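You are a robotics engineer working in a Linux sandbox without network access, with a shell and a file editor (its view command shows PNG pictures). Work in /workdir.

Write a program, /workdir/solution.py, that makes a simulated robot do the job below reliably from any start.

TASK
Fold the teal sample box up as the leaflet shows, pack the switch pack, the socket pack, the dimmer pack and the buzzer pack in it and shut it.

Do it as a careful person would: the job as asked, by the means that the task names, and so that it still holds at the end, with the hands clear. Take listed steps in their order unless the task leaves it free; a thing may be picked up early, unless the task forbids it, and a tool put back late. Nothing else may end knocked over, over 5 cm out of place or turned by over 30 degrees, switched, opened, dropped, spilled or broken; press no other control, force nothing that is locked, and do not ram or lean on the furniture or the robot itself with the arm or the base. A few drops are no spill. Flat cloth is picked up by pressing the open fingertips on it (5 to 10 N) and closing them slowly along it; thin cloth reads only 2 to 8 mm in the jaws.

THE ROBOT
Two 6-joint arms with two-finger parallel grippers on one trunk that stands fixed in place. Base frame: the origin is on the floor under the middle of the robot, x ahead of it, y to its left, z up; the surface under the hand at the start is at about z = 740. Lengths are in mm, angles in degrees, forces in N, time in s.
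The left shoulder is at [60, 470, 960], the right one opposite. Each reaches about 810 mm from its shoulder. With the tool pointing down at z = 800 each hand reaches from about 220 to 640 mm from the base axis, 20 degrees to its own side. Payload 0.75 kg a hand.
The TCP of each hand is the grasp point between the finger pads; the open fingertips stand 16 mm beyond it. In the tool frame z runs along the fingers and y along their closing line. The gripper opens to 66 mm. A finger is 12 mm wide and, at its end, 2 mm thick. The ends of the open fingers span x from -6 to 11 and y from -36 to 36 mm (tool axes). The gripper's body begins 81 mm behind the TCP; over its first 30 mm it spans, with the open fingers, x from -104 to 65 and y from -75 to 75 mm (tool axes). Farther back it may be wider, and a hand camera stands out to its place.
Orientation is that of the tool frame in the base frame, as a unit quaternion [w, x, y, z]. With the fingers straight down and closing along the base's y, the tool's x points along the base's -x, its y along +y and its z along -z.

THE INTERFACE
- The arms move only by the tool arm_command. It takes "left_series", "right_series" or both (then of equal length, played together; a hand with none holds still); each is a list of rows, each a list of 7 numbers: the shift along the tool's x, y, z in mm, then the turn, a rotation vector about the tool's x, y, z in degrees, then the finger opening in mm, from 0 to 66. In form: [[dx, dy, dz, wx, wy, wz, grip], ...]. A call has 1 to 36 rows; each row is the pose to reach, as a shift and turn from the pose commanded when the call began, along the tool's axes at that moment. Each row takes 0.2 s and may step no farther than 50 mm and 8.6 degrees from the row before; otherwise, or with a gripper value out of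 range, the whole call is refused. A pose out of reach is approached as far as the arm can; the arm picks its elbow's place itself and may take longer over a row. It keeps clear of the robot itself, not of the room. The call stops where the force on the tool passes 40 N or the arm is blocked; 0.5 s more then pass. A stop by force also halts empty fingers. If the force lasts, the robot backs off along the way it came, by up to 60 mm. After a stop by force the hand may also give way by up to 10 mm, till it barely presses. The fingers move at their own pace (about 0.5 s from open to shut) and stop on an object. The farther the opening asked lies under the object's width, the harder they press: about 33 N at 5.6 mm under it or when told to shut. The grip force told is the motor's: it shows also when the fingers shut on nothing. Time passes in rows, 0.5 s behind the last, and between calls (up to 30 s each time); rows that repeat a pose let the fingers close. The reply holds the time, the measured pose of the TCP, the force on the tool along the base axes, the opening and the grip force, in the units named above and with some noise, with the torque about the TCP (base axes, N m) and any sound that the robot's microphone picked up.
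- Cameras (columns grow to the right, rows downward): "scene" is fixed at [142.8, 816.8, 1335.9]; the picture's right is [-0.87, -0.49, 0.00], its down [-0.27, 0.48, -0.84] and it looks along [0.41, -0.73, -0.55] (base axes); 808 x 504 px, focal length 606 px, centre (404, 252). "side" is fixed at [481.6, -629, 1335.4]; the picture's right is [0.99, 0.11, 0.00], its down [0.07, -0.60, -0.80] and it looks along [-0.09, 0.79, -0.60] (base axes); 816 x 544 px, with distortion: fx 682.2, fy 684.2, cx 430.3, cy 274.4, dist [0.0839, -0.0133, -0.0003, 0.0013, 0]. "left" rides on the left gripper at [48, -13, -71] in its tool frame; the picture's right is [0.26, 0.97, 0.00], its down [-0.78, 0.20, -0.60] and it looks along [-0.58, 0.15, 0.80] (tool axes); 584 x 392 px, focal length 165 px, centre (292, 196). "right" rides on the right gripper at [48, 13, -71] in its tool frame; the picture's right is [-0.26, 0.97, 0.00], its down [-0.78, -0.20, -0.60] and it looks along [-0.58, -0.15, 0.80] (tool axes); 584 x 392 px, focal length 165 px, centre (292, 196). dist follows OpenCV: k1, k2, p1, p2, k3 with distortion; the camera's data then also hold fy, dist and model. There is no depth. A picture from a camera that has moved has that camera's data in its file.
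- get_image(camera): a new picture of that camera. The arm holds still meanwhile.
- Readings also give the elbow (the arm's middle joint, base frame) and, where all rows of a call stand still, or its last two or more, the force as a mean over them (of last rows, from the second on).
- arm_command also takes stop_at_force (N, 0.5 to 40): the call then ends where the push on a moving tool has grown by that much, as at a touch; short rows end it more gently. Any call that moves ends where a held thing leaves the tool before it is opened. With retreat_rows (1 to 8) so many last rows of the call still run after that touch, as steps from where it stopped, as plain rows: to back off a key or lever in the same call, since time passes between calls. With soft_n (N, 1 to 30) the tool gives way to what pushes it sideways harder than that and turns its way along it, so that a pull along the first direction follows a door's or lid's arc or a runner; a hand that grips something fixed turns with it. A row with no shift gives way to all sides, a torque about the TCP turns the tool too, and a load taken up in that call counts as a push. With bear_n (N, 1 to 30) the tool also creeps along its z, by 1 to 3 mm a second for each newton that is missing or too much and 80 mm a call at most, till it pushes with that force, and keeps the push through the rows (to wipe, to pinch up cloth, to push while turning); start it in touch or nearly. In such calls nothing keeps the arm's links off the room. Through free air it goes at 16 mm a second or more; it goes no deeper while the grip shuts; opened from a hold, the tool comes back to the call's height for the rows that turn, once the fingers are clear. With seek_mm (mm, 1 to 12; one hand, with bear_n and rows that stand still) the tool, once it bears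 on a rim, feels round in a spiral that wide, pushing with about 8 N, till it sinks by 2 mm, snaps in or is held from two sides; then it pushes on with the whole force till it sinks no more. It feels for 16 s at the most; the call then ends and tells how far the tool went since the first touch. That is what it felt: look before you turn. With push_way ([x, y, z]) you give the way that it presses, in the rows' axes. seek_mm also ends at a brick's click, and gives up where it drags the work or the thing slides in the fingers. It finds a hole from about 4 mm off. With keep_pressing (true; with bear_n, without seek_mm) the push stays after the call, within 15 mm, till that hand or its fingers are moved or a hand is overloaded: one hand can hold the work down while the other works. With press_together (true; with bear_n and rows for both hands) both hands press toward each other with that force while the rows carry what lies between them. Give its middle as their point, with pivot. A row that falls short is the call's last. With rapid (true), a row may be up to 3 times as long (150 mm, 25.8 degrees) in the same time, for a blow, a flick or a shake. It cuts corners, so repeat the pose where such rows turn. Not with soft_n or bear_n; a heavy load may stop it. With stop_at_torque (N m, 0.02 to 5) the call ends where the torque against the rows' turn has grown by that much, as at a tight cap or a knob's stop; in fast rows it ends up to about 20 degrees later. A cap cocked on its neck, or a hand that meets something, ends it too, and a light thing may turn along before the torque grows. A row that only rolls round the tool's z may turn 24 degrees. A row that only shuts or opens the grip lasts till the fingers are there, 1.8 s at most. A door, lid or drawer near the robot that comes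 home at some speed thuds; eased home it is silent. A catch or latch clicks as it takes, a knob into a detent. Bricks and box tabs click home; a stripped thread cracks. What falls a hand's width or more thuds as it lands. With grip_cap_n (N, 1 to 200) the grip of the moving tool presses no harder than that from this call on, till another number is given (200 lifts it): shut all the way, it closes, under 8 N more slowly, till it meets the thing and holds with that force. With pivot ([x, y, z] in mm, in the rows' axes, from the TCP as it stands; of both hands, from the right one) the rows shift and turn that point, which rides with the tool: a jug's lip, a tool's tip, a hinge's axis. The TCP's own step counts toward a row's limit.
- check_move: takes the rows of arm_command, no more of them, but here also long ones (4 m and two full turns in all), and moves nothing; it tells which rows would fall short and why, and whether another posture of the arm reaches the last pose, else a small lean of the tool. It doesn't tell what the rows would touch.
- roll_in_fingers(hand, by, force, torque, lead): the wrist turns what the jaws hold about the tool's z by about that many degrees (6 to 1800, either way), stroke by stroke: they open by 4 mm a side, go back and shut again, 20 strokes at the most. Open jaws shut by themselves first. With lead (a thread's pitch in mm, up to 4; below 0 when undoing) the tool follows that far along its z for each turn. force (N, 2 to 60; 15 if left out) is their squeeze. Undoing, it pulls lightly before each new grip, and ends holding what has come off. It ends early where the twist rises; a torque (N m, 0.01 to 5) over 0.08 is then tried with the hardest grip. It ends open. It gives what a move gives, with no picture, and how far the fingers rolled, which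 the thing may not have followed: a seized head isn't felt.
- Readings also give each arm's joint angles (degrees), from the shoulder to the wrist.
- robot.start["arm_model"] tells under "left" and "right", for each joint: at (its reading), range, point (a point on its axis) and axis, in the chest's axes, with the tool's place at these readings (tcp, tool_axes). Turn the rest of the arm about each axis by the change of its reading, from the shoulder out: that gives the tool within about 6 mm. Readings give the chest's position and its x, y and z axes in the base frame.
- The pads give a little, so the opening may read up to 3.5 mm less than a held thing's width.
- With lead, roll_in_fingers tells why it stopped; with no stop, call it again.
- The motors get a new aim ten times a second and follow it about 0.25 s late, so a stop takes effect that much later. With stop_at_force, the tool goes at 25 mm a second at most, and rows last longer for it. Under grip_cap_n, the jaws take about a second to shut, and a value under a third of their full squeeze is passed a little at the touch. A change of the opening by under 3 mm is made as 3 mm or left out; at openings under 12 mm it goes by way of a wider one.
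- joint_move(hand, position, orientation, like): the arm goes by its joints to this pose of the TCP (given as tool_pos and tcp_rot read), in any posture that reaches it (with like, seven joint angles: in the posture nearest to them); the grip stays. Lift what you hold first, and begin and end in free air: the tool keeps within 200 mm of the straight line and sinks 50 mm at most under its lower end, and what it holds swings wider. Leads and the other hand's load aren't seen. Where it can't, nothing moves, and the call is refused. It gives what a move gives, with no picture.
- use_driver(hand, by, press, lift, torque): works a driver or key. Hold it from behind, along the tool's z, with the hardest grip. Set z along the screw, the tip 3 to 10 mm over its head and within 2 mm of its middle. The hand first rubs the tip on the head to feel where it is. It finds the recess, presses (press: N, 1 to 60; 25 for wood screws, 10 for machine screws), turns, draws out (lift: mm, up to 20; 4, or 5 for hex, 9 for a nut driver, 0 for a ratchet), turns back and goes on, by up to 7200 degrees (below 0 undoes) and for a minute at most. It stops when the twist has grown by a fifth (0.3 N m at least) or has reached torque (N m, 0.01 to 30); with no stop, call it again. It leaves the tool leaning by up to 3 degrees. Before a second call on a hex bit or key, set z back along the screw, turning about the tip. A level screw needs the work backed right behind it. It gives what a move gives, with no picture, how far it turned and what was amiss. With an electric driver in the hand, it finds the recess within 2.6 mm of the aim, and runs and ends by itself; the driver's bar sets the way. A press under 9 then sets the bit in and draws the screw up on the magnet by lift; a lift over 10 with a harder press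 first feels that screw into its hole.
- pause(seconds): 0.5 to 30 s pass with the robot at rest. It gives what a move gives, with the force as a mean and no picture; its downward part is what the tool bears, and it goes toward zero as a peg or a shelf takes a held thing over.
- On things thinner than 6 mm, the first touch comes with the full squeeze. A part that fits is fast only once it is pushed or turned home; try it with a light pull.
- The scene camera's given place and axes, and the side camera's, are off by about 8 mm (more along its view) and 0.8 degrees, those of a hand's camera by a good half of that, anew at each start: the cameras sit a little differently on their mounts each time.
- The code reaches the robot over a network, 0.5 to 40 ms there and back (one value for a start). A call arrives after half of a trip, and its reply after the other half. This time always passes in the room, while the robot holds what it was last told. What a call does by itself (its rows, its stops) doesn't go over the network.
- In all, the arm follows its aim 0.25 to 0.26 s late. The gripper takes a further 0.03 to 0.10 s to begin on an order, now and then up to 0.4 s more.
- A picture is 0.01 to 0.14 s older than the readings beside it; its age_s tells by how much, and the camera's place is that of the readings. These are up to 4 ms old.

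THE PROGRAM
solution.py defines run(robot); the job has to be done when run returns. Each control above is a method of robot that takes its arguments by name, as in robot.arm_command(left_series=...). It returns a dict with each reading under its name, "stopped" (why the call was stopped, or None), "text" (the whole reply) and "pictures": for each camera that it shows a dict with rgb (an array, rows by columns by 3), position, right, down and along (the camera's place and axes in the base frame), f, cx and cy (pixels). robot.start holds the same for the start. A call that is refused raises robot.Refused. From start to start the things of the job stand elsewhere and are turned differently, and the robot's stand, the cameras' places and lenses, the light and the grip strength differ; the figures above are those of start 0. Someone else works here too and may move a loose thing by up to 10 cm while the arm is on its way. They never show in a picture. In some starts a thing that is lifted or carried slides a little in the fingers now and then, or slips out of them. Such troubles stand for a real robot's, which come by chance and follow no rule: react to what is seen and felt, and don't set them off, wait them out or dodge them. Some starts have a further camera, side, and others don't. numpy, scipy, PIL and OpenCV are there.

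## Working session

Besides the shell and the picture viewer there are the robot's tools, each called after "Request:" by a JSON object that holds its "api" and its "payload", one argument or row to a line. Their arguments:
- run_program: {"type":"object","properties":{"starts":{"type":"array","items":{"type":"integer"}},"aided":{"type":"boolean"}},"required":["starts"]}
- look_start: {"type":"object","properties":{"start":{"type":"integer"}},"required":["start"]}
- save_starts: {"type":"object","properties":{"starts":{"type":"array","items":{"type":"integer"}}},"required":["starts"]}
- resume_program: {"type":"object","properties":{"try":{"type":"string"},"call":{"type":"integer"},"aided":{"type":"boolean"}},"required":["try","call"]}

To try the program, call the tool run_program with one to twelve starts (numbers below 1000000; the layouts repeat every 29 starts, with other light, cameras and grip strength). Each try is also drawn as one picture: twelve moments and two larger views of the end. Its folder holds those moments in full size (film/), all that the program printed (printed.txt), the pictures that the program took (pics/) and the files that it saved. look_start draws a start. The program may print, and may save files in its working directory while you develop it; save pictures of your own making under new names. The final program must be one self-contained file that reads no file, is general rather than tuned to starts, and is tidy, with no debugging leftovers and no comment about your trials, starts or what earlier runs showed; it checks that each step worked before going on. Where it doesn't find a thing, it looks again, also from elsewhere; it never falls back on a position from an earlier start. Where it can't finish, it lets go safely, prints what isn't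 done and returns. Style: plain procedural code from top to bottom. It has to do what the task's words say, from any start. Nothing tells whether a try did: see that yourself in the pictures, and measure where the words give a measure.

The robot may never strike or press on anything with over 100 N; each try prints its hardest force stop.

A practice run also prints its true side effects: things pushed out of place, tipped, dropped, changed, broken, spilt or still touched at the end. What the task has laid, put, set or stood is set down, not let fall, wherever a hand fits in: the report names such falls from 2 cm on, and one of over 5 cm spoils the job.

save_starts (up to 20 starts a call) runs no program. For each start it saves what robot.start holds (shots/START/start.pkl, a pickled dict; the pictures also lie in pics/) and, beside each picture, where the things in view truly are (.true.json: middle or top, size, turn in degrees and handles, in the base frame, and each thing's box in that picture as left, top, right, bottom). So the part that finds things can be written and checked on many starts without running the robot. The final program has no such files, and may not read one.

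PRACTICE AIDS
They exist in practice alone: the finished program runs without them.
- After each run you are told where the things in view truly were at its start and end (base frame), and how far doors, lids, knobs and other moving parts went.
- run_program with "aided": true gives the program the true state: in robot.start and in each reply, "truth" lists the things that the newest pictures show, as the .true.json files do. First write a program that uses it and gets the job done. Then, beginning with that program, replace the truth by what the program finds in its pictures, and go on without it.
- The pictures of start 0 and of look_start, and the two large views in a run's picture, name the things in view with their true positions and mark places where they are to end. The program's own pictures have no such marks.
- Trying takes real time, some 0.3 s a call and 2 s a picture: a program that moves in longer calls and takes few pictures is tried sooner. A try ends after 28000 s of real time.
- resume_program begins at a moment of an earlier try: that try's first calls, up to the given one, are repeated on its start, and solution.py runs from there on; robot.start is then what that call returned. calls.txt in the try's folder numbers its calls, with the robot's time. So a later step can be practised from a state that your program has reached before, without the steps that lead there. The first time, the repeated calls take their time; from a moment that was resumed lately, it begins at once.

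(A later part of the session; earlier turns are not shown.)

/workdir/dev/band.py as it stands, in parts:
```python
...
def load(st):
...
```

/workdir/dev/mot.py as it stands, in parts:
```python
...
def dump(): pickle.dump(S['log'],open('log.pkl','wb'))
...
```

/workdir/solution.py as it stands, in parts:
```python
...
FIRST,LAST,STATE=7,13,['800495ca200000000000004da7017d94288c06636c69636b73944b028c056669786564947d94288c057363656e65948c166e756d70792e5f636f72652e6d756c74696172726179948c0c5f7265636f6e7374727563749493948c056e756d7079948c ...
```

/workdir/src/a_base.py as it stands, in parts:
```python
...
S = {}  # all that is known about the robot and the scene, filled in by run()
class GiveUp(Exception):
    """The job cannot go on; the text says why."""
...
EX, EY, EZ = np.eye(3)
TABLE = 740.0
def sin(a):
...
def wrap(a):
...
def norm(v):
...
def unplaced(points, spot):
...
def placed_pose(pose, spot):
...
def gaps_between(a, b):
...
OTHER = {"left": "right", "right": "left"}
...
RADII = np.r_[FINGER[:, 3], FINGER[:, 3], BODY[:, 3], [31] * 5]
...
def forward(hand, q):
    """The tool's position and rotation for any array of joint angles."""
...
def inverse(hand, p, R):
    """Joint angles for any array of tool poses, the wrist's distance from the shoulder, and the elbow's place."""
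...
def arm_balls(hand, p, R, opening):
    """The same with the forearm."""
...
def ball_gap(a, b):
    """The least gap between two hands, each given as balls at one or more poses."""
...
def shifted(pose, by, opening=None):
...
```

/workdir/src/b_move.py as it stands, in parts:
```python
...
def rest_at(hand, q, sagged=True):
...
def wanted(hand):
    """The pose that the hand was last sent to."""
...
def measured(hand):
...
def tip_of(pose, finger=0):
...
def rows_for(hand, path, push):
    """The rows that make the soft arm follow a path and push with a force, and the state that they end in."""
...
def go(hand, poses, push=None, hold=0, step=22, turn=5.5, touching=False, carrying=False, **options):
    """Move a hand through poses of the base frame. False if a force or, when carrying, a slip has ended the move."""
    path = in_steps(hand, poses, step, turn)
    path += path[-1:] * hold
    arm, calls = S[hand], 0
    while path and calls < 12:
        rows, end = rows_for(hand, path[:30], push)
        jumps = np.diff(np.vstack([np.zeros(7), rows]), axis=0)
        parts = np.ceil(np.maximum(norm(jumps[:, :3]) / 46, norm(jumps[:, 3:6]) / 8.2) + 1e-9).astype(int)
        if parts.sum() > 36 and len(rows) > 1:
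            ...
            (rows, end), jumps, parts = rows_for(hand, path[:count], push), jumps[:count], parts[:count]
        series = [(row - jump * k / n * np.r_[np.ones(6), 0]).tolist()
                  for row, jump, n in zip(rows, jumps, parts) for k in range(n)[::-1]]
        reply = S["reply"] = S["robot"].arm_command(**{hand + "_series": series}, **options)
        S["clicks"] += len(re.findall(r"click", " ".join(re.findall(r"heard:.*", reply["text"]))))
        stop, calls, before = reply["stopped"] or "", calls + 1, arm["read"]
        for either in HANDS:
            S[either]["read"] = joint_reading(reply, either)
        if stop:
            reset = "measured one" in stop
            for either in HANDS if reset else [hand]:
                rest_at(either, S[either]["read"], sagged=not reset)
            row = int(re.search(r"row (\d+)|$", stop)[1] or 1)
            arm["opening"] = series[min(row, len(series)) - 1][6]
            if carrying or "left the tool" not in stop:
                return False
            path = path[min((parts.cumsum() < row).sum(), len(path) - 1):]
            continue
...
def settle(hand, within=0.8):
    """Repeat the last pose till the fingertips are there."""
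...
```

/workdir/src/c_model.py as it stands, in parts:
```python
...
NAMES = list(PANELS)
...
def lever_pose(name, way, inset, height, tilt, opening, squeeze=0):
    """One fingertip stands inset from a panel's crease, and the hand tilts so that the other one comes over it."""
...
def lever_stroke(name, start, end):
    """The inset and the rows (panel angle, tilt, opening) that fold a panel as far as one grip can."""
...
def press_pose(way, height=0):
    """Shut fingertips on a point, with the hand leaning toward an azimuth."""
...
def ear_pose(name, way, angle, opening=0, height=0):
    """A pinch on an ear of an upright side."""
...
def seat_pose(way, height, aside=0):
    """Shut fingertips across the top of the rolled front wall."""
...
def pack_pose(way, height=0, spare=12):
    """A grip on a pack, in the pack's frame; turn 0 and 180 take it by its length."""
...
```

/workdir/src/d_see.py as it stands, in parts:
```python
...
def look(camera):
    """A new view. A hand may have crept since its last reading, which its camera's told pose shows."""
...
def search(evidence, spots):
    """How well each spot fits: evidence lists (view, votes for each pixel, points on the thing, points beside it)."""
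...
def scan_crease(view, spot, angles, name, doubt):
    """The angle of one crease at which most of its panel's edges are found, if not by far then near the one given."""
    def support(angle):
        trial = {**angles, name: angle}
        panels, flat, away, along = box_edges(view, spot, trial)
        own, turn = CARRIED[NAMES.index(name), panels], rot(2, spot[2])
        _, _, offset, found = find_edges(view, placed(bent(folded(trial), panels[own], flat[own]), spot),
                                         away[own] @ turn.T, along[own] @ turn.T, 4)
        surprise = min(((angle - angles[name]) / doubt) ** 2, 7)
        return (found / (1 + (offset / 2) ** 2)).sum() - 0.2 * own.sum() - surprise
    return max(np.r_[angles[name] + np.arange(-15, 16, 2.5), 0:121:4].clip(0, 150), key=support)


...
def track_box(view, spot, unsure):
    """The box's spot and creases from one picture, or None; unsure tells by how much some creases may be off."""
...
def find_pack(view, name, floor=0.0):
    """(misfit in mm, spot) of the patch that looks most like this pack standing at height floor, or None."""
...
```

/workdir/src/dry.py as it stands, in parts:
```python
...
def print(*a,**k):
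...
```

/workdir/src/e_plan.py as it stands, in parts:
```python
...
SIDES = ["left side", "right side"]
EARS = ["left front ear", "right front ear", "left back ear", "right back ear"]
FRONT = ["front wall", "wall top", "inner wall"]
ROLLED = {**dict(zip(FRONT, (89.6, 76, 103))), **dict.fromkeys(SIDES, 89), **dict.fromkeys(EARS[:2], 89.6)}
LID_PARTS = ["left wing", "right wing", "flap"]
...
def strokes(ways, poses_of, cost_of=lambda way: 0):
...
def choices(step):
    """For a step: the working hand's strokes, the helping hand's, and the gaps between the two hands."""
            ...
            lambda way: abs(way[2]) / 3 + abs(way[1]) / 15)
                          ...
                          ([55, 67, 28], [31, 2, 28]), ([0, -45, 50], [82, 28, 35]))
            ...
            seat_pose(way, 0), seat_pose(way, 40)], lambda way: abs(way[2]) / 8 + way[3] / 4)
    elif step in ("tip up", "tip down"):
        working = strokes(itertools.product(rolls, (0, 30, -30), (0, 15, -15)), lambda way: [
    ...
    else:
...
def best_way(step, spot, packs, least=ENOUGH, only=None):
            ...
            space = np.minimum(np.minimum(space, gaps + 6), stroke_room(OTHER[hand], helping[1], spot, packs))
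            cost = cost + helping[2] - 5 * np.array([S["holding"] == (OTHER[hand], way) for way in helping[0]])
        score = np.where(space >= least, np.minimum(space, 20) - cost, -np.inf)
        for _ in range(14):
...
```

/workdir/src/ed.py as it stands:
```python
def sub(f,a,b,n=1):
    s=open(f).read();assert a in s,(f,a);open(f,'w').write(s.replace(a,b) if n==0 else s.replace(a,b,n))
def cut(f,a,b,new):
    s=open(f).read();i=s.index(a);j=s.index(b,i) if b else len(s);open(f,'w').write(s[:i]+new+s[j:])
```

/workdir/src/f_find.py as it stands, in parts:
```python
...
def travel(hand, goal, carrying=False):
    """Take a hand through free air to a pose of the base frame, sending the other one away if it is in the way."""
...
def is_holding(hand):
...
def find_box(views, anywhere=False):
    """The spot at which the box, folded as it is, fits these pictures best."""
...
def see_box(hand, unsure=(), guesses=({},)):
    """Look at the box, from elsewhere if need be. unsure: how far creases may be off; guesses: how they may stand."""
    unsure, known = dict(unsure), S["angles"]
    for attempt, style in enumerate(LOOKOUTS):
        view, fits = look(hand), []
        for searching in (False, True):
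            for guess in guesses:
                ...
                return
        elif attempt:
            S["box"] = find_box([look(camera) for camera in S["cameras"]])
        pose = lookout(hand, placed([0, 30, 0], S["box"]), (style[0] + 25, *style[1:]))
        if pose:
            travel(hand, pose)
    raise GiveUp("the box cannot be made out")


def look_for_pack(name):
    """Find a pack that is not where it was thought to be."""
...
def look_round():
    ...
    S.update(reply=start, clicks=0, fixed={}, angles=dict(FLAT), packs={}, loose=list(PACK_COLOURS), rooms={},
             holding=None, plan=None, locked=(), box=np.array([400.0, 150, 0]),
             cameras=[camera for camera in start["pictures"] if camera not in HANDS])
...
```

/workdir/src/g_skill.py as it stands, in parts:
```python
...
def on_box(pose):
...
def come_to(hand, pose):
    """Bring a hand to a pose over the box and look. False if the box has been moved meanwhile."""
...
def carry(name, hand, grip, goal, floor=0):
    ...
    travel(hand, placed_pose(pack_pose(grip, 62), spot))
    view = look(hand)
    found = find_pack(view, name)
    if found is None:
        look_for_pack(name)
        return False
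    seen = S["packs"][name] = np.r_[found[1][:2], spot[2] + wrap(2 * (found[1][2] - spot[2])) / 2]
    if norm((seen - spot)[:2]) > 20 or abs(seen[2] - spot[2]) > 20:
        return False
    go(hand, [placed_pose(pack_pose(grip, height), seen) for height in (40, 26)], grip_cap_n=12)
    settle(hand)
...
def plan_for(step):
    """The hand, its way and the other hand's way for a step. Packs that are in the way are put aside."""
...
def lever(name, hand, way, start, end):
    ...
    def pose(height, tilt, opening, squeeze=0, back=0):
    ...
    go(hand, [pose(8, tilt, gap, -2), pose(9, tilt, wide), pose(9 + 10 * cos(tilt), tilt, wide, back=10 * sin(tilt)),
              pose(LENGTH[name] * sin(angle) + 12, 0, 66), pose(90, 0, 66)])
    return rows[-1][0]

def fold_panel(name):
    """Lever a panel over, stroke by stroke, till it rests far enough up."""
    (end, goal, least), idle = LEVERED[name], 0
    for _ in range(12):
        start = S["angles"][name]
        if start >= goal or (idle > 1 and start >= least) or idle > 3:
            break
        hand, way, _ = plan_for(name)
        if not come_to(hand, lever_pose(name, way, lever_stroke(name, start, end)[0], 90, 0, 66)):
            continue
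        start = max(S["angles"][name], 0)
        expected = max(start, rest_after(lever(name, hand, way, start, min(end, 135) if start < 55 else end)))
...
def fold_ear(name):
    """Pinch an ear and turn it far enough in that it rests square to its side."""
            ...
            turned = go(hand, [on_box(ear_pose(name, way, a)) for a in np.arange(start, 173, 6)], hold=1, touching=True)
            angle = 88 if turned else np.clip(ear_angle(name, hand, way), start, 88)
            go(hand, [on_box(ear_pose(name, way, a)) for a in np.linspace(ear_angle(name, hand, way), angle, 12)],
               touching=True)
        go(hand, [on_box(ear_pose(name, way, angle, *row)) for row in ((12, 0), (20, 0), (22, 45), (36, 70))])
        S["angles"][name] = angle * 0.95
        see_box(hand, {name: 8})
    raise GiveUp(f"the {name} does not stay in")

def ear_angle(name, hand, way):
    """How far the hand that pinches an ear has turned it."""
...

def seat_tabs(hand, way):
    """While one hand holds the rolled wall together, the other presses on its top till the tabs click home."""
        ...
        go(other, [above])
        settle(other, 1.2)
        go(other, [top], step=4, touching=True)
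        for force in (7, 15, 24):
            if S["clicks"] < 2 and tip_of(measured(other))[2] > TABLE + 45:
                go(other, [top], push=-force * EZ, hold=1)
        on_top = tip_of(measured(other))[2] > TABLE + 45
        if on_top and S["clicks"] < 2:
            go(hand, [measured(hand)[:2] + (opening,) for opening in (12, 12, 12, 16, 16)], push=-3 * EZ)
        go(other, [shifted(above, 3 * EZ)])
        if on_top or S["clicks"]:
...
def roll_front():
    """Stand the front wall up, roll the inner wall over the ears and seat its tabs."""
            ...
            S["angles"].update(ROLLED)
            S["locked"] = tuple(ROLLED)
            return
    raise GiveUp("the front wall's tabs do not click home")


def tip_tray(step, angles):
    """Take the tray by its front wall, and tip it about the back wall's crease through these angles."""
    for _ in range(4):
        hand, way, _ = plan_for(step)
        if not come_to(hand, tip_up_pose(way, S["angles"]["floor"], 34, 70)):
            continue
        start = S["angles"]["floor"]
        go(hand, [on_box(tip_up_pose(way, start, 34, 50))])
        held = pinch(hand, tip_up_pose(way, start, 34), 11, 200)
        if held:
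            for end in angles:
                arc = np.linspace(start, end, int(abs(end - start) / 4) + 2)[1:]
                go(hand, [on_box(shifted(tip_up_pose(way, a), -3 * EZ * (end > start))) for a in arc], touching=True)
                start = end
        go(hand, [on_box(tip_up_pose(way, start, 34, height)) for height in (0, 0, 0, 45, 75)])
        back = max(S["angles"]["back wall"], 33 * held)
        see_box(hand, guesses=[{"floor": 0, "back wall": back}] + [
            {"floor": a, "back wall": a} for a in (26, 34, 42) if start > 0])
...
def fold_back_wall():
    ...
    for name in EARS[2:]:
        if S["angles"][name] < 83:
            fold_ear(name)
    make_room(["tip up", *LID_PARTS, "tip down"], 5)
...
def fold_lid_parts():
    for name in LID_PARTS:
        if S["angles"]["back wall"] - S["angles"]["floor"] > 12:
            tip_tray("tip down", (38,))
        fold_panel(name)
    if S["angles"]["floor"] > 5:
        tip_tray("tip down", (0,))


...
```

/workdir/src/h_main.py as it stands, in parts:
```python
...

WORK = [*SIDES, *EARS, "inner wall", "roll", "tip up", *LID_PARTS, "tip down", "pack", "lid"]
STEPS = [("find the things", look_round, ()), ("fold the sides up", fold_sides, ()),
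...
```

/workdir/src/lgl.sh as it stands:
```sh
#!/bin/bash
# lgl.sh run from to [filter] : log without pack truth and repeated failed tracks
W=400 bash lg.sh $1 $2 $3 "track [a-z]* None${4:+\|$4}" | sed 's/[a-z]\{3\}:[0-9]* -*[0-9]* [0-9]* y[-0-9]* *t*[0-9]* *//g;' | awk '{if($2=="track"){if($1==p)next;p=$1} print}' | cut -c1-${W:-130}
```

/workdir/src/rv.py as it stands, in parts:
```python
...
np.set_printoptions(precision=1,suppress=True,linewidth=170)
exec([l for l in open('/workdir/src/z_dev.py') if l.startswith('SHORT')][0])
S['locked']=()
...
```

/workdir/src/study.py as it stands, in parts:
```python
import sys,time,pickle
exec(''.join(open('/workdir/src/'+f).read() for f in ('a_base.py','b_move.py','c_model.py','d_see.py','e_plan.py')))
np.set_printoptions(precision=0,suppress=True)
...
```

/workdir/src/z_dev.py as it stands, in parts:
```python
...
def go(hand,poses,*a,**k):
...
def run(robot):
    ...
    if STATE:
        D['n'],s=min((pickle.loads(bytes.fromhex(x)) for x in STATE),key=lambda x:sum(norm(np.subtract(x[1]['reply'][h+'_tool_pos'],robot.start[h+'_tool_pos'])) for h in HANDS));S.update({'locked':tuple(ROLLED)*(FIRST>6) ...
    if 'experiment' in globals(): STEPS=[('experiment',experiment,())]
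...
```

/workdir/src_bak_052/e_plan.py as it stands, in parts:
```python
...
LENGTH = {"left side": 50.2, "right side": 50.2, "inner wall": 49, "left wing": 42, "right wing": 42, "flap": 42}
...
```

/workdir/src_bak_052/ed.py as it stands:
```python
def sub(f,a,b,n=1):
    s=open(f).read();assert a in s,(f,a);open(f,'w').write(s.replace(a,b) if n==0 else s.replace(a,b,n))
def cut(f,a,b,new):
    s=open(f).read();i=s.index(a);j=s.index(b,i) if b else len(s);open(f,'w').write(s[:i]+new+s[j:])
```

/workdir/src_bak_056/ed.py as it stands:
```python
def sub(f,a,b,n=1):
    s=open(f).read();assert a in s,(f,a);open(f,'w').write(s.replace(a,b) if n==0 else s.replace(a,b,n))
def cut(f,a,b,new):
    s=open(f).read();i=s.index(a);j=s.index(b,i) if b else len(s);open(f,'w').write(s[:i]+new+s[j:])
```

```bash
cd /workdir/runs/058_start5; grep " F \| off \|pinched\|held\| press \|xpress.*STOP" log.txt | cut -c1-140; python3 - <<'E'
import pickle,collections,re
o=pickle.load(open('probe.pkl','rb'))
for x in o[:3]: print(x[0],x[1],x[3][:700],'\n')
print(collections.Counter(m for x in o for m in set(re.findall(r'the arm would meet[^;.)]*',x[3]))))
E
```

```text
425 t698 press left (1, 0, 0, 0)
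433 t707  F 7 [89.6, 77.2, 101.8]
434 t708  F 14 [89.8, 80.5, 100.0]
435 t710  F 20 [90.0, 88.6, 91.9]
436 t711 xpress:2132 l +[0 -62 53] -[0 -62 53] e0.0 w0.0 F1 | 347 113 y0 z2 t0 IW=90 STOP stopped in row 3 (left hand): the force on the too
436 t711  F 27 [89.4, 89.0, 90.2]
437 t712  off [89.4, 89.0, 90.2]
444 t720  pinched 200 0 0 [89.9, 88.8, 91.8]
445 t725  held [89.7, 88.8, 91.8]
446 t727  off [89.4, 87.0, 92.2]
449 t731  pinched 12 0 0 [89.4, 87.0, 92.2]
450 t736  held [89.7, 86.9, 93.6]
451 t738  off [89.4, 85.2, 94.0]
454 t742  pinched 25 20 0 [89.5, 84.9, 95.6]
455 t746  held [89.5, 84.9, 95.6]
456 t748  off [89.5, 83.3, 95.8]
459 t752  pinched 12 0 45 [89.5, 83.3, 95.8]
460 t757  held [89.6, 83.2, 97.3]
461 t759  off [89.5, 81.6, 97.5]
467 t765  pinched 200 0 45 [89.6, 81.6, 98.9]
468 t770  held [89.6, 81.6, 98.9]
469 t772  off [89.5, 80.0, 99.0]
472 t776  pinched 200 -8 0 [89.7, 80.0, 100.4]
473 t781  held [89.7, 80.0, 100.4]
474 t783  off [89.5, 78.6, 100.4]
474 t783 press left (1, 45, 0, 0)
479 t789  F 7 [89.5, 78.6, 100.4]
480 t790  F 14 [89.6, 82.7, 97.8]
481 t792  F 20 [90.1, 89.8, 90.7]
482 t792 xpress:2132 l +[46 -62 53] -[43 -62 53] e0.0 w3.1 F23 | 347 113 y0 z2 t0 STOP stopped in row 3 (left hand): the force on the tool p
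482 t792  F 27 [89.5, 90.5, 90.0]
483 t794  off [89.4, 89.2, 90.0]
484 t797 press right (1, -45, 0, 0)
490 t806  F 14 [89.4, 89.2, 90.0]
491 t807 xpress:2132 r +[-44 -64 53] -[-44 -64 53] e0.0 w0.0 F5 | 348 112 y0 z2 t0 IW=89 STOP stopped in row 3 (right hand): the force on th
491 t807  F 27 [89.4, 89.7, 89.4]
492 t808  off [89.4, 89.7, 89.4]
roll right right hand would fall short: row 24, 25, 26, 27, 28, 29, 30, 31 (row 24: the arm would meet the other arm; short by 4.0 mm and 0.0 degrees; another posture of the arm reaches the last pose) 

left front ear right left hand would fall short: row 1, 2, 3, 4, 5, 6, 7, 8, 9, 10, 11 (row 1: joint 6 at its end (1 is at the shoulder); short by 65.0 mm and 28.0 degrees; another posture of the arm reaches the last pose) 

right front ear left left hand would fall short: row 26, 27, 28, 29, 30, 31 (row 26: the arm would meet the other arm; short by 4.0 mm and 0.0 degrees; another posture of the arm reaches the last pose) 

Counter({'the arm would meet the other arm': 51})
```

```bash
cd /workdir/runs/058_start5; cat > /tmp/pr.py <<'E'
import sys,pickle,re,glob,numpy as np
exec(''.join(open(f).read()+'\n\n' for f in sorted(glob.glob('/workdir/src/[a-h]_*.py'))))
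np.set_printoptions(precision=1,suppress=True,linewidth=200)
o=pickle.load(open('probe.pkl','rb'))
B=[];free=[];other=0
for step,hand,seq,t in o:
    m=re.findall(r'row (\d+): ([^;]*); short by ([\d.]+)',t)
    if not m: free.append((hand,seq,30));continue
    if len(m)==1 and 'other arm' in m[0][1] and int(m[0][0])>1:
        k=int(m[0][0])-1;s=float(m[0][2]);a,b=seq[hand][k],seq[hand][k-1]
        B.append((hand,shifted(a,(b[0]-a[0])*min(s,4)/4),seq[OTHER[hand]][0],step))
    else: other+=1
print(len(B),len(free),other,[t[:150] for *_,t in o if 'short' not in t][:1])
g=np.array([ball_gap(arm_balls(h,*a),arm_balls(OTHER[h],*b)) for h,a,b,_ in B]);print(np.sort(g))
def seg(hand,p,z0,z1): return p[0]+np.linspace(z0,z1,30)[:,None]*p[1][:,2]
for z0,z1 in ((0,-200),(-30,-200),(-60,-200),(-90,-200),(-120,-200)):
    d=np.array([gaps_between(seg(h,a,z0,z1),seg(h,b,z0,z1)).min() for h,a,b,_ in B]);print(z0,z1,np.percentile(d,[0,10,25,50,75,90,100]))
pickle.dump((B,free),open('/tmp/B.pkl','wb'))
for h,a,b,s in B[:40]:
    A,Bb=arm_balls(h,*a),arm_balls(OTHER[h],*b);G=gaps_between(A,Bb)-RADII[:,None]-RADII;i,j=np.unravel_index(G.argmin(),G.shape)
    print(s[:9],round(G.min()),i,j,end=' | ')
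E
python3 /tmp/pr.py
```

```text
51 94 15 ['every row is in reach']
[-42.1 -40.5 -38.7 -38.4 -38.4 -35.9 -35.  -33.8 -30.9 -30.2 -30.  -30.  -29.6 -28.2 -27.8 -27.5 -26.9 -26.3 -26.2 -25.7 -24.1 -23.9 -22.8 -22.4 -22.2 -21.9 -21.3 -21.1 -19.6 -19.1 -17.  -14.3 -13.1
 -10.1  -9.8  -9.8  -8.9  -8.8  -8.4  -8.2  -7.8  -6.5  -6.2  -6.1  -5.6  -5.3  -5.   -2.3  -1.6  -1.6  -0.1]
0 -200 [ 13.2  36.7  51.3  63.7  93.3 133.4 157.5]
-30 -200 [ 35.4  54.9  62.2  72.6  99.4 133.4 157.5]
-60 -200 [ 58.5  68.4  73.5  83.2 102.3 133.4 157.5]
-90 -200 [ 69.5  80.3  86.5  94.3 106.7 141.  157.5]
-120 -200 [ 69.5  90.8  96.3 107.  116.8 145.7 157.5]
roll -17 12 11 | right fro -14 17 14 | seat -38 13 7 | left fron -10 14 17 | seat -22 13 7 | roll -36 3 13 | roll -22 3 13 | roll -20 3 13 | seat -9 13 3 | roll -38 3 12 | roll -30 3 13 | seat -31 13 7 | left back -2 14 17 | right bac -8 7 13 | roll -39 15 14 | roll -28 3 13 | seat -26 13 7 | seat -26 13 7 | right fro -10 13 17 | seat -6 13 2 | right fro -5 14 16 | seat -30 13 3 | seat -24 13 3 | left back -7 14 17 | seat -28 13 7 | roll -19 13 13 | seat -8 17 12 | right fro -10 14 18 | left back -2 14 17 | right fro -2 13 8 | roll -23 3 13 | seat -27 13 7 | seat -30 13 3 | seat -42 13 7 | right bac -8 13 17 | right fro 0 14 17 | seat -35 13 3 | seat -40 13 3 | roll -21 13 14 | roll -28 3 13 | 
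```

```bash
cd /workdir/runs; cat > /tmp/pr2.py <<'E'
import sys,pickle,re,glob,numpy as np
exec(''.join(open(f).read()+'\n\n' for f in sorted(glob.glob('/workdir/src/[a-h]_*.py'))))
np.set_printoptions(precision=1,suppress=True,linewidth=200)
n,s=pickle.load(open('/workdir/runs/057_start4/state_4.pkl','rb'));S.update(s)
print(S['plan'],S['holding'])
S['box']=np.array([368.2,99.9,-28.1])
hold=on_box(press_pose(S['plan'][2][2],1))
rest_at('right',inverse('right',*hold[:2])[0]-S['right']['offset'])
rows,end=rows_for('right',[hold],-14*EZ);cmd=(*forward('right',end['command']),0);print(hold[0],cmd[0])
for a in range(0,173,18):
    P=on_box(ear_pose('right front ear',(-1,12),a));A=arm_balls('left',*P)
    out=[]
    for H in (hold,cmd):
        Bb=arm_balls('right',*H);G=gaps_between(A,Bb)-RADII[:,None]-RADII;out+=[round(G.min()),np.unravel_index(G.argmin(),G.shape)]
    print(a,*[tuple(map(int,x)) if isinstance(x,tuple) else x for x in out])
E
python3 /tmp/pr2.py; grep -h "out of reach" 05[67]*/log.txt | cut -c1-130
```

```text
('right front ear', array([366.1, 101.4, -27.7]), ('left', (-1, 12), ((-55, -158, 3.0), 0, 20, 180))) ('right', ((-55, -158, 3.0), 0, 20, 180))
[242.8 -12.3 762. ] [239.2 -30.  746.5]
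0 13 (12, 8) 23 (12, 8)
18 19 (12, 8) 13 (13, 17)
36 12 (13, 17) 5 (13, 17)
54 13 (13, 17) 9 (13, 17)
72 10 (13, 8) 21 (13, 8)
90 15 (13, 8) 20 (8, 17)
108 20 (8, 17) 12 (8, 17)
126 19 (8, 17) 13 (8, 17)
144 14 (8, 8) 22 (8, 8)
162 16 (8, 8) 28 (8, 8)
235 t374 fold_ear:1730 l +[59 -100 26] -[61 -101 26] e77.5 w1.9 F32 | RS=90 RF=36 FW=-1 left hand out of reach, approached as far 
380 t640 seat_tabs:1800 l +[-63 -73 54] -[-63 -73 54] e5.5 w0.0 F30 |  left hand out of reach, approached as far as the arm can: r
425 t708 seat_tabs:1800 l +[-60 -67 55] -[-60 -67 55] e3.0 w0.0 F23 | WT=65 IW=115 left hand out of reach, approached as far as th
462 t768 seat_tabs:1800 l +[-59 -61 56] -[-59 -61 56] e3.3 w0.0 F28 | WT=64 IW=115 left hand out of reach, approached as far as th
500 t828 seat_tabs:1800 l +[-58 -60 55] -[-58 -60 55] e3.2 w0.0 F27 | WT=69 IW=111 left hand out of reach, approached as far as th
```

```bash
cd /workdir/runs; cat >> /tmp/pr2.py <<'E'
print(S['left']['offset'],S['right']['offset'])
for a in range(0,173,18):
    P=on_box(ear_pose('right front ear',(-1,12),a));P=(*forward('left',inverse('left',*P[:2])[0]-S['left']['offset']),0);A=arm_balls('left',*P)
    out=[]
    for H in ((*forward('right',inverse('right',*hold[:2])[0]-S['right']['offset']),0),cmd):
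        Bb=arm_balls('right',*H);G=gaps_between(A,Bb)-RADII[:,None]-RADII;out+=[round(G.min()),np.unravel_index(G.argmin(),G.shape)]
    print(a,*[tuple(map(int,x)) if isinstance(x,tuple) else x for x in out])
E
python3 /tmp/pr2.py | tail -11
```

```text
[-1.4 -0.6  1.   2.6 -1.2  2.1] [ 0.9  0.3 -0.3 -1.3 -2.1 -0.4]
0 2 (12, 8) 16 (12, 8)
18 11 (13, 17) 4 (13, 17)
36 4 (13, 17) -3 (13, 17)
54 5 (13, 8) 3 (13, 17)
72 -1 (13, 8) 14 (13, 8)
90 7 (13, 8) 11 (8, 17)
108 11 (8, 17) 4 (8, 17)
126 9 (8, 8) 7 (8, 17)
144 2 (8, 8) 15 (8, 8)
162 7 (8, 8) 22 (8, 8)
```

```bash
cd /workdir/src; cp -r ../src ../src_bak_057
cat > /tmp/e.py <<'E'
from ed import *
# out of reach
sub('b_move.py','''        if stop:
            reset''','''        if not stop and float(re.search(r"out of reach.*short by ([\\d.]+)|$", reply["text"])[1] or 0) > 3:
            rest_at(hand, arm["read"])
            arm.update(command=arm["command"] + end["load"], load=end["load"], opening=end["opening"])
            return False
        if stop:
            reset''')
sub('b_move.py','False if a force or, when carrying, a slip has ended the move.','False if it falls short or, when carrying, the load slips.')
E
grep -h "out of reach" ../runs/0[0-4]*/printed.txt ../runs/05*/printed.txt 2>/dev/null | cut -c1-330 | head -5; grep -rh "out of reach" ../runs/*/log.txt | sed 's/.*\(left\|right\) hand out/\1 out/' | cut -c1-250 | sort | uniq -c | head
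```

```text
      4 left out of reach, approached as far as the arm can: row 1 (row 1: the arm would meet 
      1 left out of reach, approached as far as the arm can: row 2 (row 2: the arm would meet 
```

```bash
cd /workdir/src; cat > /tmp/e.py <<'E'
from ed import *
sub('b_move.py','''        if stop:
            reset''','''        if not stop and "out of reach" in reply["text"]:
            rest_at(hand, arm["read"])
            arm.update(command=arm["command"] + end["load"], load=end["load"], opening=end["opening"])
            return False
        if stop:
            reset''')
sub('b_move.py','False if a force or, when carrying, a slip has ended the move.','False if it falls short or, when carrying, the load slips.')
# planner
sub('e_plan.py','''            cost = cost + helping[2] - 5 * np.array([S["holding"] == (OTHER[hand], way) for way in helping[0]])
''','''            cost = cost + helping[2] - 0.4 * np.minimum(gaps - 25, 0) * (step in EARS) + np.array([
                50 * (way in S["shunned"]) - 5 * (S["holding"] == (OTHER[hand], way)) for way in helping[0]])
''')
sub('f_find.py','holding=None, plan=None, locked=(),','holding=None, plan=None, locked=(), shunned=set(),')
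sub('z_dev.py',"S.update({'locked':tuple(ROLLED)*(FIRST>6)},**s)","S.update({'locked':tuple(ROLLED)*(FIRST>6),'shunned':set()},**s)")
sub('g_skill.py','''            angle = 88 if turned else np.clip(ear_angle(name, hand, way), start, 88)
''','''            angle = 88 if turned else np.clip(ear_angle(name, hand, way), start, 88)
            if ear_angle(name, hand, way) < 130:
                S["plan"] = None
                S["shunned"].add(helper)
''')
sub('g_skill.py','''        S["angles"][name] = angle * 0.95
        see_box(hand, {name: 8})
''','''        S["angles"][name] = angle * 0.95 if S["plan"] else (start + angle) / 2
        see_box(hand, {name: 8})
''')
sub('d_see.py','''    return max(np.r_[angles[name] + np.arange(-15, 16, 2.5), 0:121:4].clip(0, 150), key=support)''',
'''    least = -40 if name.endswith("ear") else 0
    return max(np.r_[angles[name] + np.arange(-15, 16, 2.5), least:121:4].clip(least, 150), key=support)''')
# seating
sub('g_skill.py','''        for force in (7, 15, 24):
            if S["clicks"] < 2 and tip_of(measured(other))[2] > TABLE + 45:
                go(other, [top], push=-force * EZ, hold=1)
        on_top = tip_of(measured(other))[2] > TABLE + 45
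        if on_top and S["clicks"] < 2:
            go(hand, [measured(hand)[:2] + (opening,) for opening in (12, 12, 12, 16, 16)], push=-3 * EZ)
        go(other''','''        on_top = press_top(other, top)
        if on_top:
            go(hand, [measured(hand)[:2] + (opening,) for opening in (12, 12, 12, 16, 16)], push=-3 * EZ)
            go(other, [top], push=-20 * EZ, hold=2)
        go(other''')
sub('g_skill.py','''        settle(other, 1.2)
        go(other, [top], step=4, touching=True)
''','''        settle(other, 1.2)
''')
sub('g_skill.py','''def seat_tabs(''','''def press_top(hand, top):
    """Press on the top of the rolled wall. False if the fingertips go down beside it."""
    go(hand, [top], step=4, touching=True)
    for force in (7, 14, 21):
        if tip_of(measured(hand))[2] < TABLE + 45 or not go(hand, [top], push=-force * EZ, hold=1):
            break
    return tip_of(measured(hand))[2] > TABLE + 45


def seat_tabs(''')
sub('g_skill.py','''            S["locked"] = tuple(ROLLED)
            return
    raise GiveUp("the front wall's tabs do not click home")
''','''            S["locked"] = tuple(ROLLED)
            S["shunned"].update(way for way in choices(EARS[0])[1][0] if way[0][1] < 100)
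            return
    raise GiveUp("the front wall's tabs do not click home")


def press_tabs_home():
    """Handling the tray by its front wall eases the tabs: press them home, or roll the wall again if it has opened."""
    for aside in (0, 0, -4, 4):
        hand, way, _ = plan_for("press")
        if come_to(hand, seat_pose(way, 40)):
            go(hand, [on_box(seat_pose(way, 8, aside))])
            settle(hand, 1.2)
            pressed = press_top(hand, on_box(seat_pose(way, -3, aside)))
            go(hand, [on_box(seat_pose(way, height, aside)) for height in (10, 50)])
            if pressed:
                return
    S["locked"] = ()
    see_box(hand, guesses=[{}, {**dict.fromkeys(SIDES, 82), **dict(zip(FRONT, (52, 40, 70)))}])
    if S["angles"]["front wall"] < 80:
        roll_front()
''')
sub('e_plan.py','''    elif step in ("tip up", "tip down"):''','''    elif step == "press":
        working = strokes(itertools.product(rolls, (0, 45, -45), (0, 14, -14), (0, 12)), lambda way: [
            seat_pose(way, 0), seat_pose(way, 50)], lambda way: abs(way[1]) / 30 + abs(way[2]) / 8 + way[3] / 4)
    elif step in ("tip up", "tip down"):''')
sub('h_main.py','"tip down", "pack", "lid"]','"tip down", "press", "pack", "lid"]')
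sub('e_plan.py','(89.6, 76, 103)','(89.6, 84, 95)')
sub('g_skill.py','''        if S["angles"][name] < 83:
            fold_ear(name)''','''        if S["angles"][name] < 81:
            fold_ear(name)''')
# lid parts
sub('g_skill.py','''pose(LENGTH[name] * sin(angle) + 12, 0, 66), pose(90, 0, 66)])''','''pose(LENGTH[name] * sin(angle) + 12, 0, 66), pose(145 if name == "flap" else 90, 0, 66)])''')
sub('g_skill.py','''        if start >= goal or (idle > 1 and start >= least) or idle > 3:
            break
        hand, way, _ = plan_for(name)
        if not come_to(hand, lever_pose(name, way, lever_stroke(name, start, end)[0], 90, 0, 66)):
            continue
''','''        if start >= goal or ((idle > 1 or is_raised(name)) and start >= least) or idle > 3:
            break
        if is_raised(name):
            tip_tray("tip down", (42,))
        hand, way, _ = plan_for(name)
        if not come_to(hand, lever_pose(name, way, lever_stroke(name, start, end)[0], 90, 0, 66)) or is_raised(name):
            continue
''')
sub('g_skill.py','''def fold_panel(name):''','''def is_raised(name):
    """Whether this is a part of the lid, and the lid does not lie on the table."""
    return name in LID_PARTS and S["angles"]["back wall"] - S["angles"]["floor"] > 12


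def fold_panel(name):''')
sub('g_skill.py','''        if S["angles"]["back wall"] - S["angles"]["floor"] > 12:
            tip_tray("tip down", (38,))
        fold_panel(name)
    if S["angles"]["floor"] > 5:
        tip_tray("tip down", (0,))
''','''        fold_panel(name)
    if S["angles"]["floor"] > 5:
        tip_tray("tip down", (0,))
    press_tabs_home()
''')
sub('f_find.py','''    unsure, known = dict(unsure), S["angles"]
''','''    unsure, known = dict(unsure), S["angles"]
    if known["floor"] > 10 and len(guesses) == 1:
        guesses = [{}, {"floor": 0, "back wall": known["back wall"] - 3}]
''')
sub('f_find.py','''        elif attempt:
            S["box"] = find_box([look(camera) for camera in S["cameras"]])
''','''        elif attempt:
            S["box"] = find_box([look(camera) for camera in S["cameras"]])
        elif not is_holding(hand):
            go(hand, [shifted(wanted(hand), max(TABLE + 150 - tip_of(wanted(hand))[2], 1) * EZ)])
''')
# carrying
sub('g_skill.py','''    view = look(hand)
    found = find_pack(view, name)
    if found is None:
        look_for_pack(name)
        return False
    seen = S["packs"][name] = np.r_[found[1][:2], spot[2] + wrap(2 * (found[1][2] - spot[2])) / 2]
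    if norm((seen - spot)[:2]) > 20 or abs(seen[2] - spot[2]) > 20:
        return False
''','''    found = find_pack(look(hand), name)
    if found is None:
        look_for_pack(name)
    seen = S["packs"][name] if found is None else found[1]
    seen = S["packs"][name] = np.r_[seen[:2], spot[2] + wrap(2 * (seen[2] - spot[2])) / 2]
    if norm((seen - spot)[:2]) > (20 if found else 8) or abs(seen[2] - spot[2]) > 20:
        return False
    if found is None:
        travel(hand, placed_pose(pack_pose(grip, 62), seen))
''')
E
PYTHONPATH=. python3 /tmp/e.py; cat ed.py; cat study.py; W=150 bash lgl.sh 057_start0 690 790 'free_path\|settle\|travel' | grep -v "^[0-9]* *carry\|best_carry" | tail -48
```

```text
def sub(f,a,b,n=1):
    s=open(f).read();assert a in s,(f,a);open(f,'w').write(s.replace(a,b) if n==0 else s.replace(a,b,n))
def cut(f,a,b,new):
    s=open(f).read();i=s.index(a);j=s.index(b,i) if b else len(s);open(f,'w').write(s[:i]+new+s[j:])
import sys,time,pickle
exec(''.join(open('/workdir/src/'+f).read() for f in ('a_base.py','b_move.py','c_model.py','d_see.py','e_plan.py')))
np.set_printoptions(precision=0,suppress=True)
Ls=pickle.load(open('/workdir/tmp/layouts.pkl','rb'))
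steps=SIDES+EARS+['inner wall','roll','tip up']+LID_PARTS+['lid']
for s in map(int,sys.argv[1:] or range(29)):
    b,P,L,E=Ls[s];S.update(box=b,packs=dict(P),leaflet=L,edge=E,angles=dict(FLAT),rooms={},holding=None);t=time.time();out=[]
    todo=list(steps)
    if not best_way(todo[0],b,()): todo[:2]=todo[1::-1]
    while todo:
        st=todo[0];w=best_way(st,S['box'],())
        need=todo[:1] if st!='tip up' else todo[:4]
        if (roomy_steps(need,S['box'])[0]<len(need)) and any(S['angles'][n] for n in SIDES):
            r=better_spot(todo[:todo.index('roll')+1] if 'roll' in todo else todo)
            if r:
                S['box']=r[1][-1][-1];out.append(f"->{S['box']}L{len(r[1])}p{len(r[0])}")
                for n in r[0]: del S['packs'][n]
                w=best_way(st,S['box'],())
            else: out.append('nospot')
        if w and not best_way(st,S['box'],S['packs']): out.append('P')
        out.append(st.replace('left ','l').replace('right ','r')[:2]+(f'{w[2][0].upper()}{w[1]:.0f}' if w else '!!') if not w or w[1]<ROOMY or st in('roll','lid') else '.')
        if st=='roll' and w: out.append(f'{w[3]}{best_way("seat",S["box"],(),3,w[2:4])[4]}'.replace(' ',''))
        todo.pop(0)
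        if st in SIDES+EARS+LID_PARTS: S['angles'][st]=88
        if st=='roll': S['angles'].update({'front wall':90,'wall top':90,'inner wall':90})
    print(s,b,*out,round(time.time()-t))
735 swing_lid:1940 l +[1 76 52] -[1 22 91] e3.5 w66.0 F7 | LB=90 RB=90 BW=90 LID=51 
736 swing_lid:1942 l +[1 74 43] -[1 21 83] e4.1 w66.0 F7 | LID=58 
737 tuck_flap:1950 r +[10 -112 123] -[-12 -112 123] e3.6 w22.9 F9
738 tuck_flap:1951 l +[0 70 39] -[1 22 76] e2.1 w60.3 F7 | LID=63 
739 tuck_flap:1952 r +[12 -96 121] -[-11 -96 120] e5.7 w22.9 F15
743 tuck_flap:1954 r +[16 -52 83] -[-7 -52 83] e6.6 w22.9 F21 | BW=88 LID=67 FL=107 
744 tuck_flap:1956 r +[14 -53 74] -[-9 -53 74] e4.6 w22.9 F6
745 tuck_flap:1957 l +[1 74 38] -[1 23 70] e2.3 w60.3 F9 | BW=86 LID=75 FL=105 
746 tuck_flap:1956 r +[13 -55 67] -[-10 -55 67] e3.6 w22.9 F6 | LID=74 
747 tuck_flap:1957 l +[2 72 39] -[2 20 69] e2.6 w60.1 F9 | 386 135 y-1 z1 t0 BW=88 LID=75 FL=108 
748 tuck_flap:1956 r +[13 -56 63] -[-10 -56 63] e3.5 w22.9 F6
749 tuck_flap:1957 l +[3 72 40] -[3 17 66] e3.5 w60.4 F19 | LID=79 
750 tuck_flap:1958 r +[11 -131 110] -[-12 -131 110] e1.1 w22.9 F18 | BW=89 FL=96 
751 tuck_flap:1959 l +[2 71 41] -[3 13 54] e3.9 w60.1 F15 | 386 135 y-2 z1 t0 LB=91 RB=91 BW=90 LID=88 FL=92 
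752 press_lid:1965 l +[-3 80 46] -[-3 14 50] e3.4 w66.0 F12 | 385 135 y-1 z1 t0 LB=90 RB=90 BW=89 LID=94 FL=86 
753 press_lid:1966 l +[1 81 73] -[1 15 78] e1.4 w66.0 F9
754 shut_lid:1984 l +[-1 46 76] -[-1 -20 80] e1.0 w66.0 F17
755 press_lid:1965 l +[-2 45 52] -[-2 -21 57] e5.0 w66.0 F19 | 386 135 y-1 z1 t0 LB=91 RB=91 BW=90 LID=92 FL=88 
756 press_lid:1966 l +[-0 46 73] -[-0 -19 78] e1.4 w66.0 F10 | LB=89 RB=89 BW=88 LID=93 FL=86 
758 track left d[1.1 -1.0 -0.0] at 387.0 134.7 -1.2 n129 s0.63 LB=83/89 RB=82/89 LID=88/93~0.6
758 plan_for lid ('left', (1, 0), (1, -90))
760 track left d[0.6 0.0 0.1] at 387.2 134.9 -1.2 n110 s0.60 LB=83/89 RB=82/89 BW=82/88 FL=60/86
761 shut_lid:1992 l +[1 45 81] -[1 -21 86] e1.4 w66.0 F7
762 press_lid:1965 l +[-2 46 52] -[-2 -20 56] e4.7 w66.0 F18 | 386 135 y-2 z1 t0 LB=91 RB=91 BW=89 
763 press_lid:1966 l +[-0 49 74] -[0 -17 79] e1.0 w66.0 F8 | LB=90 RB=90 BW=88 LID=95 FL=85 
765 track left d[-0.1 -0.3 -0.2] at 387.1 134.6 -1.3 n130 s0.63 LB=83/90 RB=82/90 LID=88/95~0.6 FL=89/85
765 plan_for lid ('left', (1, 0), (1, -90))
767 track left d[0.6 0.6 0.0] at 387.5 135.4 -1.2 n102 s0.64 RB=82/90 BW=82/88 FL=60/85
768 shut_lid:1992 l +[1 44 82] -[1 -22 86] e2.4 w65.8 F6
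769 press_lid:1965 l +[-2 46 52] -[-2 -19 57] e5.2 w65.8 F20 | BW=90 LID=93 FL=87 
770 press_lid:1966 l +[-1 49 75] -[-1 -17 79] e2.0 w65.8 F9 | BW=88 LID=95 FL=85 
772 track left d[-0.3 -0.8 -0.0] at 387.2 134.6 -1.3 n130 s0.62 LB=82/90 RB=82/90 LID=88/95~0.6 FL=89/85
772 plan_for lid ('left', (1, 0), (1, -90))
774 track left d[0.6 0.5 0.1] at 387.6 135.2 -1.2 n98 s0.54 LB=82/90 RB=82/90 BW=82/88 FL=60/85
775 shut_lid:1992 l +[1 47 81] -[1 -19 86] e1.4 w65.8 F7
776 press_lid:1965 l +[-2 44 52] -[-2 -22 57] e5.3 w66.0 F23 | BW=90 LID=92 FL=88 
777 press_lid:1966 l +[-0 48 72] -[-0 -18 77] e1.0 w65.8 F9 | BW=88 LID=95 FL=85 
779 track left d[-0.2 -0.8 0.0] at 387.4 134.4 -1.2 n131 s0.63 LB=82/89 RB=82/89 LID=88/95~0.6 FL=90/85
779 plan_for lid ('left', (1, 0), (1, -90))
781 track left d[0.4 0.4 0.1] at 387.5 135.1 -1.3 n103 s0.64 LB=82/89 RB=82/89 BW=82/88 RW=103/98 FL=60/85
782 shut_lid:1992 l +[-0 44 82] -[-0 -21 87] e2.6 w65.8 F7
783 press_lid:1965 l +[-2 45 52] -[-1 -21 56] e4.9 w66.0 F23 | BW=90 LID=92 FL=88 
784 press_lid:1966 l +[-1 47 72] -[-1 -18 76] e1.7 w65.8 F8 | BW=88 LID=95 FL=85 
786 track left d[-0.0 -0.7 -0.1] at 387.5 134.4 -1.4 n129 s0.62 LB=82/89 RB=83/89 LID=88/95~0.6 FL=90/85
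786 plan_for lid ('left', (1, 0), (1, -90))
788 track left d[0.4 0.3 -0.0] at 387.6 134.8 -1.4 n101 s0.55 LB=82/89 RB=82/89 BW=81/88 RW=104/98 FL=60/85
789 shut_lid:1992 l +[1 45 81] -[1 -20 86] e1.6 w65.8 F6
790 press_lid:1965 l +[-2 44 52] -[-2 -21 57] e5.2 w66.0 F20 | BW=90 LID=92 FL=88 
```

```bash
cd /workdir/src; cat > /tmp/lidt.py <<'E'
import sys,pickle,re,glob,numpy as np
exec(''.join(open(f).read()+'\n\n' for f in sorted(glob.glob('/workdir/src/[a-h]_*.py'))))
def prep(v):
    v=dict(v);v['rgb']=cv2.imdecode(v['rgb'],1);v['clear']=cv2.imdecode(v['clear'],0)
    red, green, blue = cv2.split(cv2.GaussianBlur(v["rgb"].astype(np.float32), (0, 0), 0.7))
    v["chroma"] = (green + blue) / 2 - red - 1.5 * np.maximum(np.abs(blue - 1.03 * green) - 0.12 * green - 3, 0)
    v["teal"] = v["chroma"] / ((green + blue) / 2 + 8);v["light"] = cv2.max(cv2.max(red, green), blue);return v
if __name__=='__main__':
  for r in ('056_start16','056_start19','056_start6','056_start9','057_start0'):
    obs=pickle.load(open(f'/workdir/runs/{r}/obs.pkl','rb'));last=0;k=0
    for o in obs:
        if o['true'].get('lid',0)>30 and o['n']!=last and 'lid' in o['unsure'] and k<5:
            last=o['n'];k+=1;v=prep(o['view'])
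            S['angles']={**o['angles'],'back wall':88.5,'lid':90,'flap':88,'left back ear':89,'right back ear':89};S['locked']=[n for n in NAMES if n!='lid']
            f=track_box(v,o['spot'],{'lid':6})
            print(r,o['n'],unplaced(v['at'],o['spot']).round(),'true',o['true']['back wall'],o['true']['lid'],'->',f and (round(f['angles']['lid'],1),f['count'],round(f['share'],2),f['lost']))
E
python3 /tmp/lidt.py
```

```text
057_start0 758 [-47. 180. 204.] true 87.5 93.4 -> (np.float64(87.1), np.int64(125), np.float64(0.7), [])
057_start0 765 [-49. 182. 205.] true 87.8 94.9 -> (np.float64(87.2), np.int64(127), np.float64(0.71), [])
057_start0 772 [-48. 181. 205.] true 88.1 94.9 -> (np.float64(87.1), np.int64(133), np.float64(0.75), [])
057_start0 779 [-47. 181. 203.] true 87.7 94.9 -> (np.float64(87.5), np.int64(134), np.float64(0.76), [])
057_start0 786 [-49. 181. 204.] true 87.7 95.0 -> (np.float64(87.2), np.int64(129), np.float64(0.72), [])
```

```bash
cd /workdir/src; sed -i "s/ and 'lid' in o\['unsure'\] and k<5/ and k<4 and r!='057_start0'/" /tmp/lidt.py; python3 /tmp/lidt.py | sed 's/np.float64//g;s/np.int64//g'
```

```text
056_start16 668 [-44.  37. 231.] true 86.6 82.6 -> ((79.9), (73), (0.55), ['wall top', 'right wing'])
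056_start19 696 [-41.  32. 232.] true 87.0 86.6 -> ((79.7), (78), (0.63), ['wall top'])
056_start19 698 [ -5. -98. 225.] true 87.0 86.6 -> ((84.3), (80), (0.56), ['right wing'])Traceback (most recent call last):
  File "/tmp/lidt.py", line 16, in <module>
    print(r,o['n'],unplaced(v['at'],o['spot']).round(),'true',o['true']['back wall'],o['true']['lid'],'->',f and (round(f['angles']['lid'],1),f['count'],round(f['share'],2),f['lost']))
                                                              ~~~~~~~~~^^^^^^^^^^^^^
KeyError: 'back wall'
```

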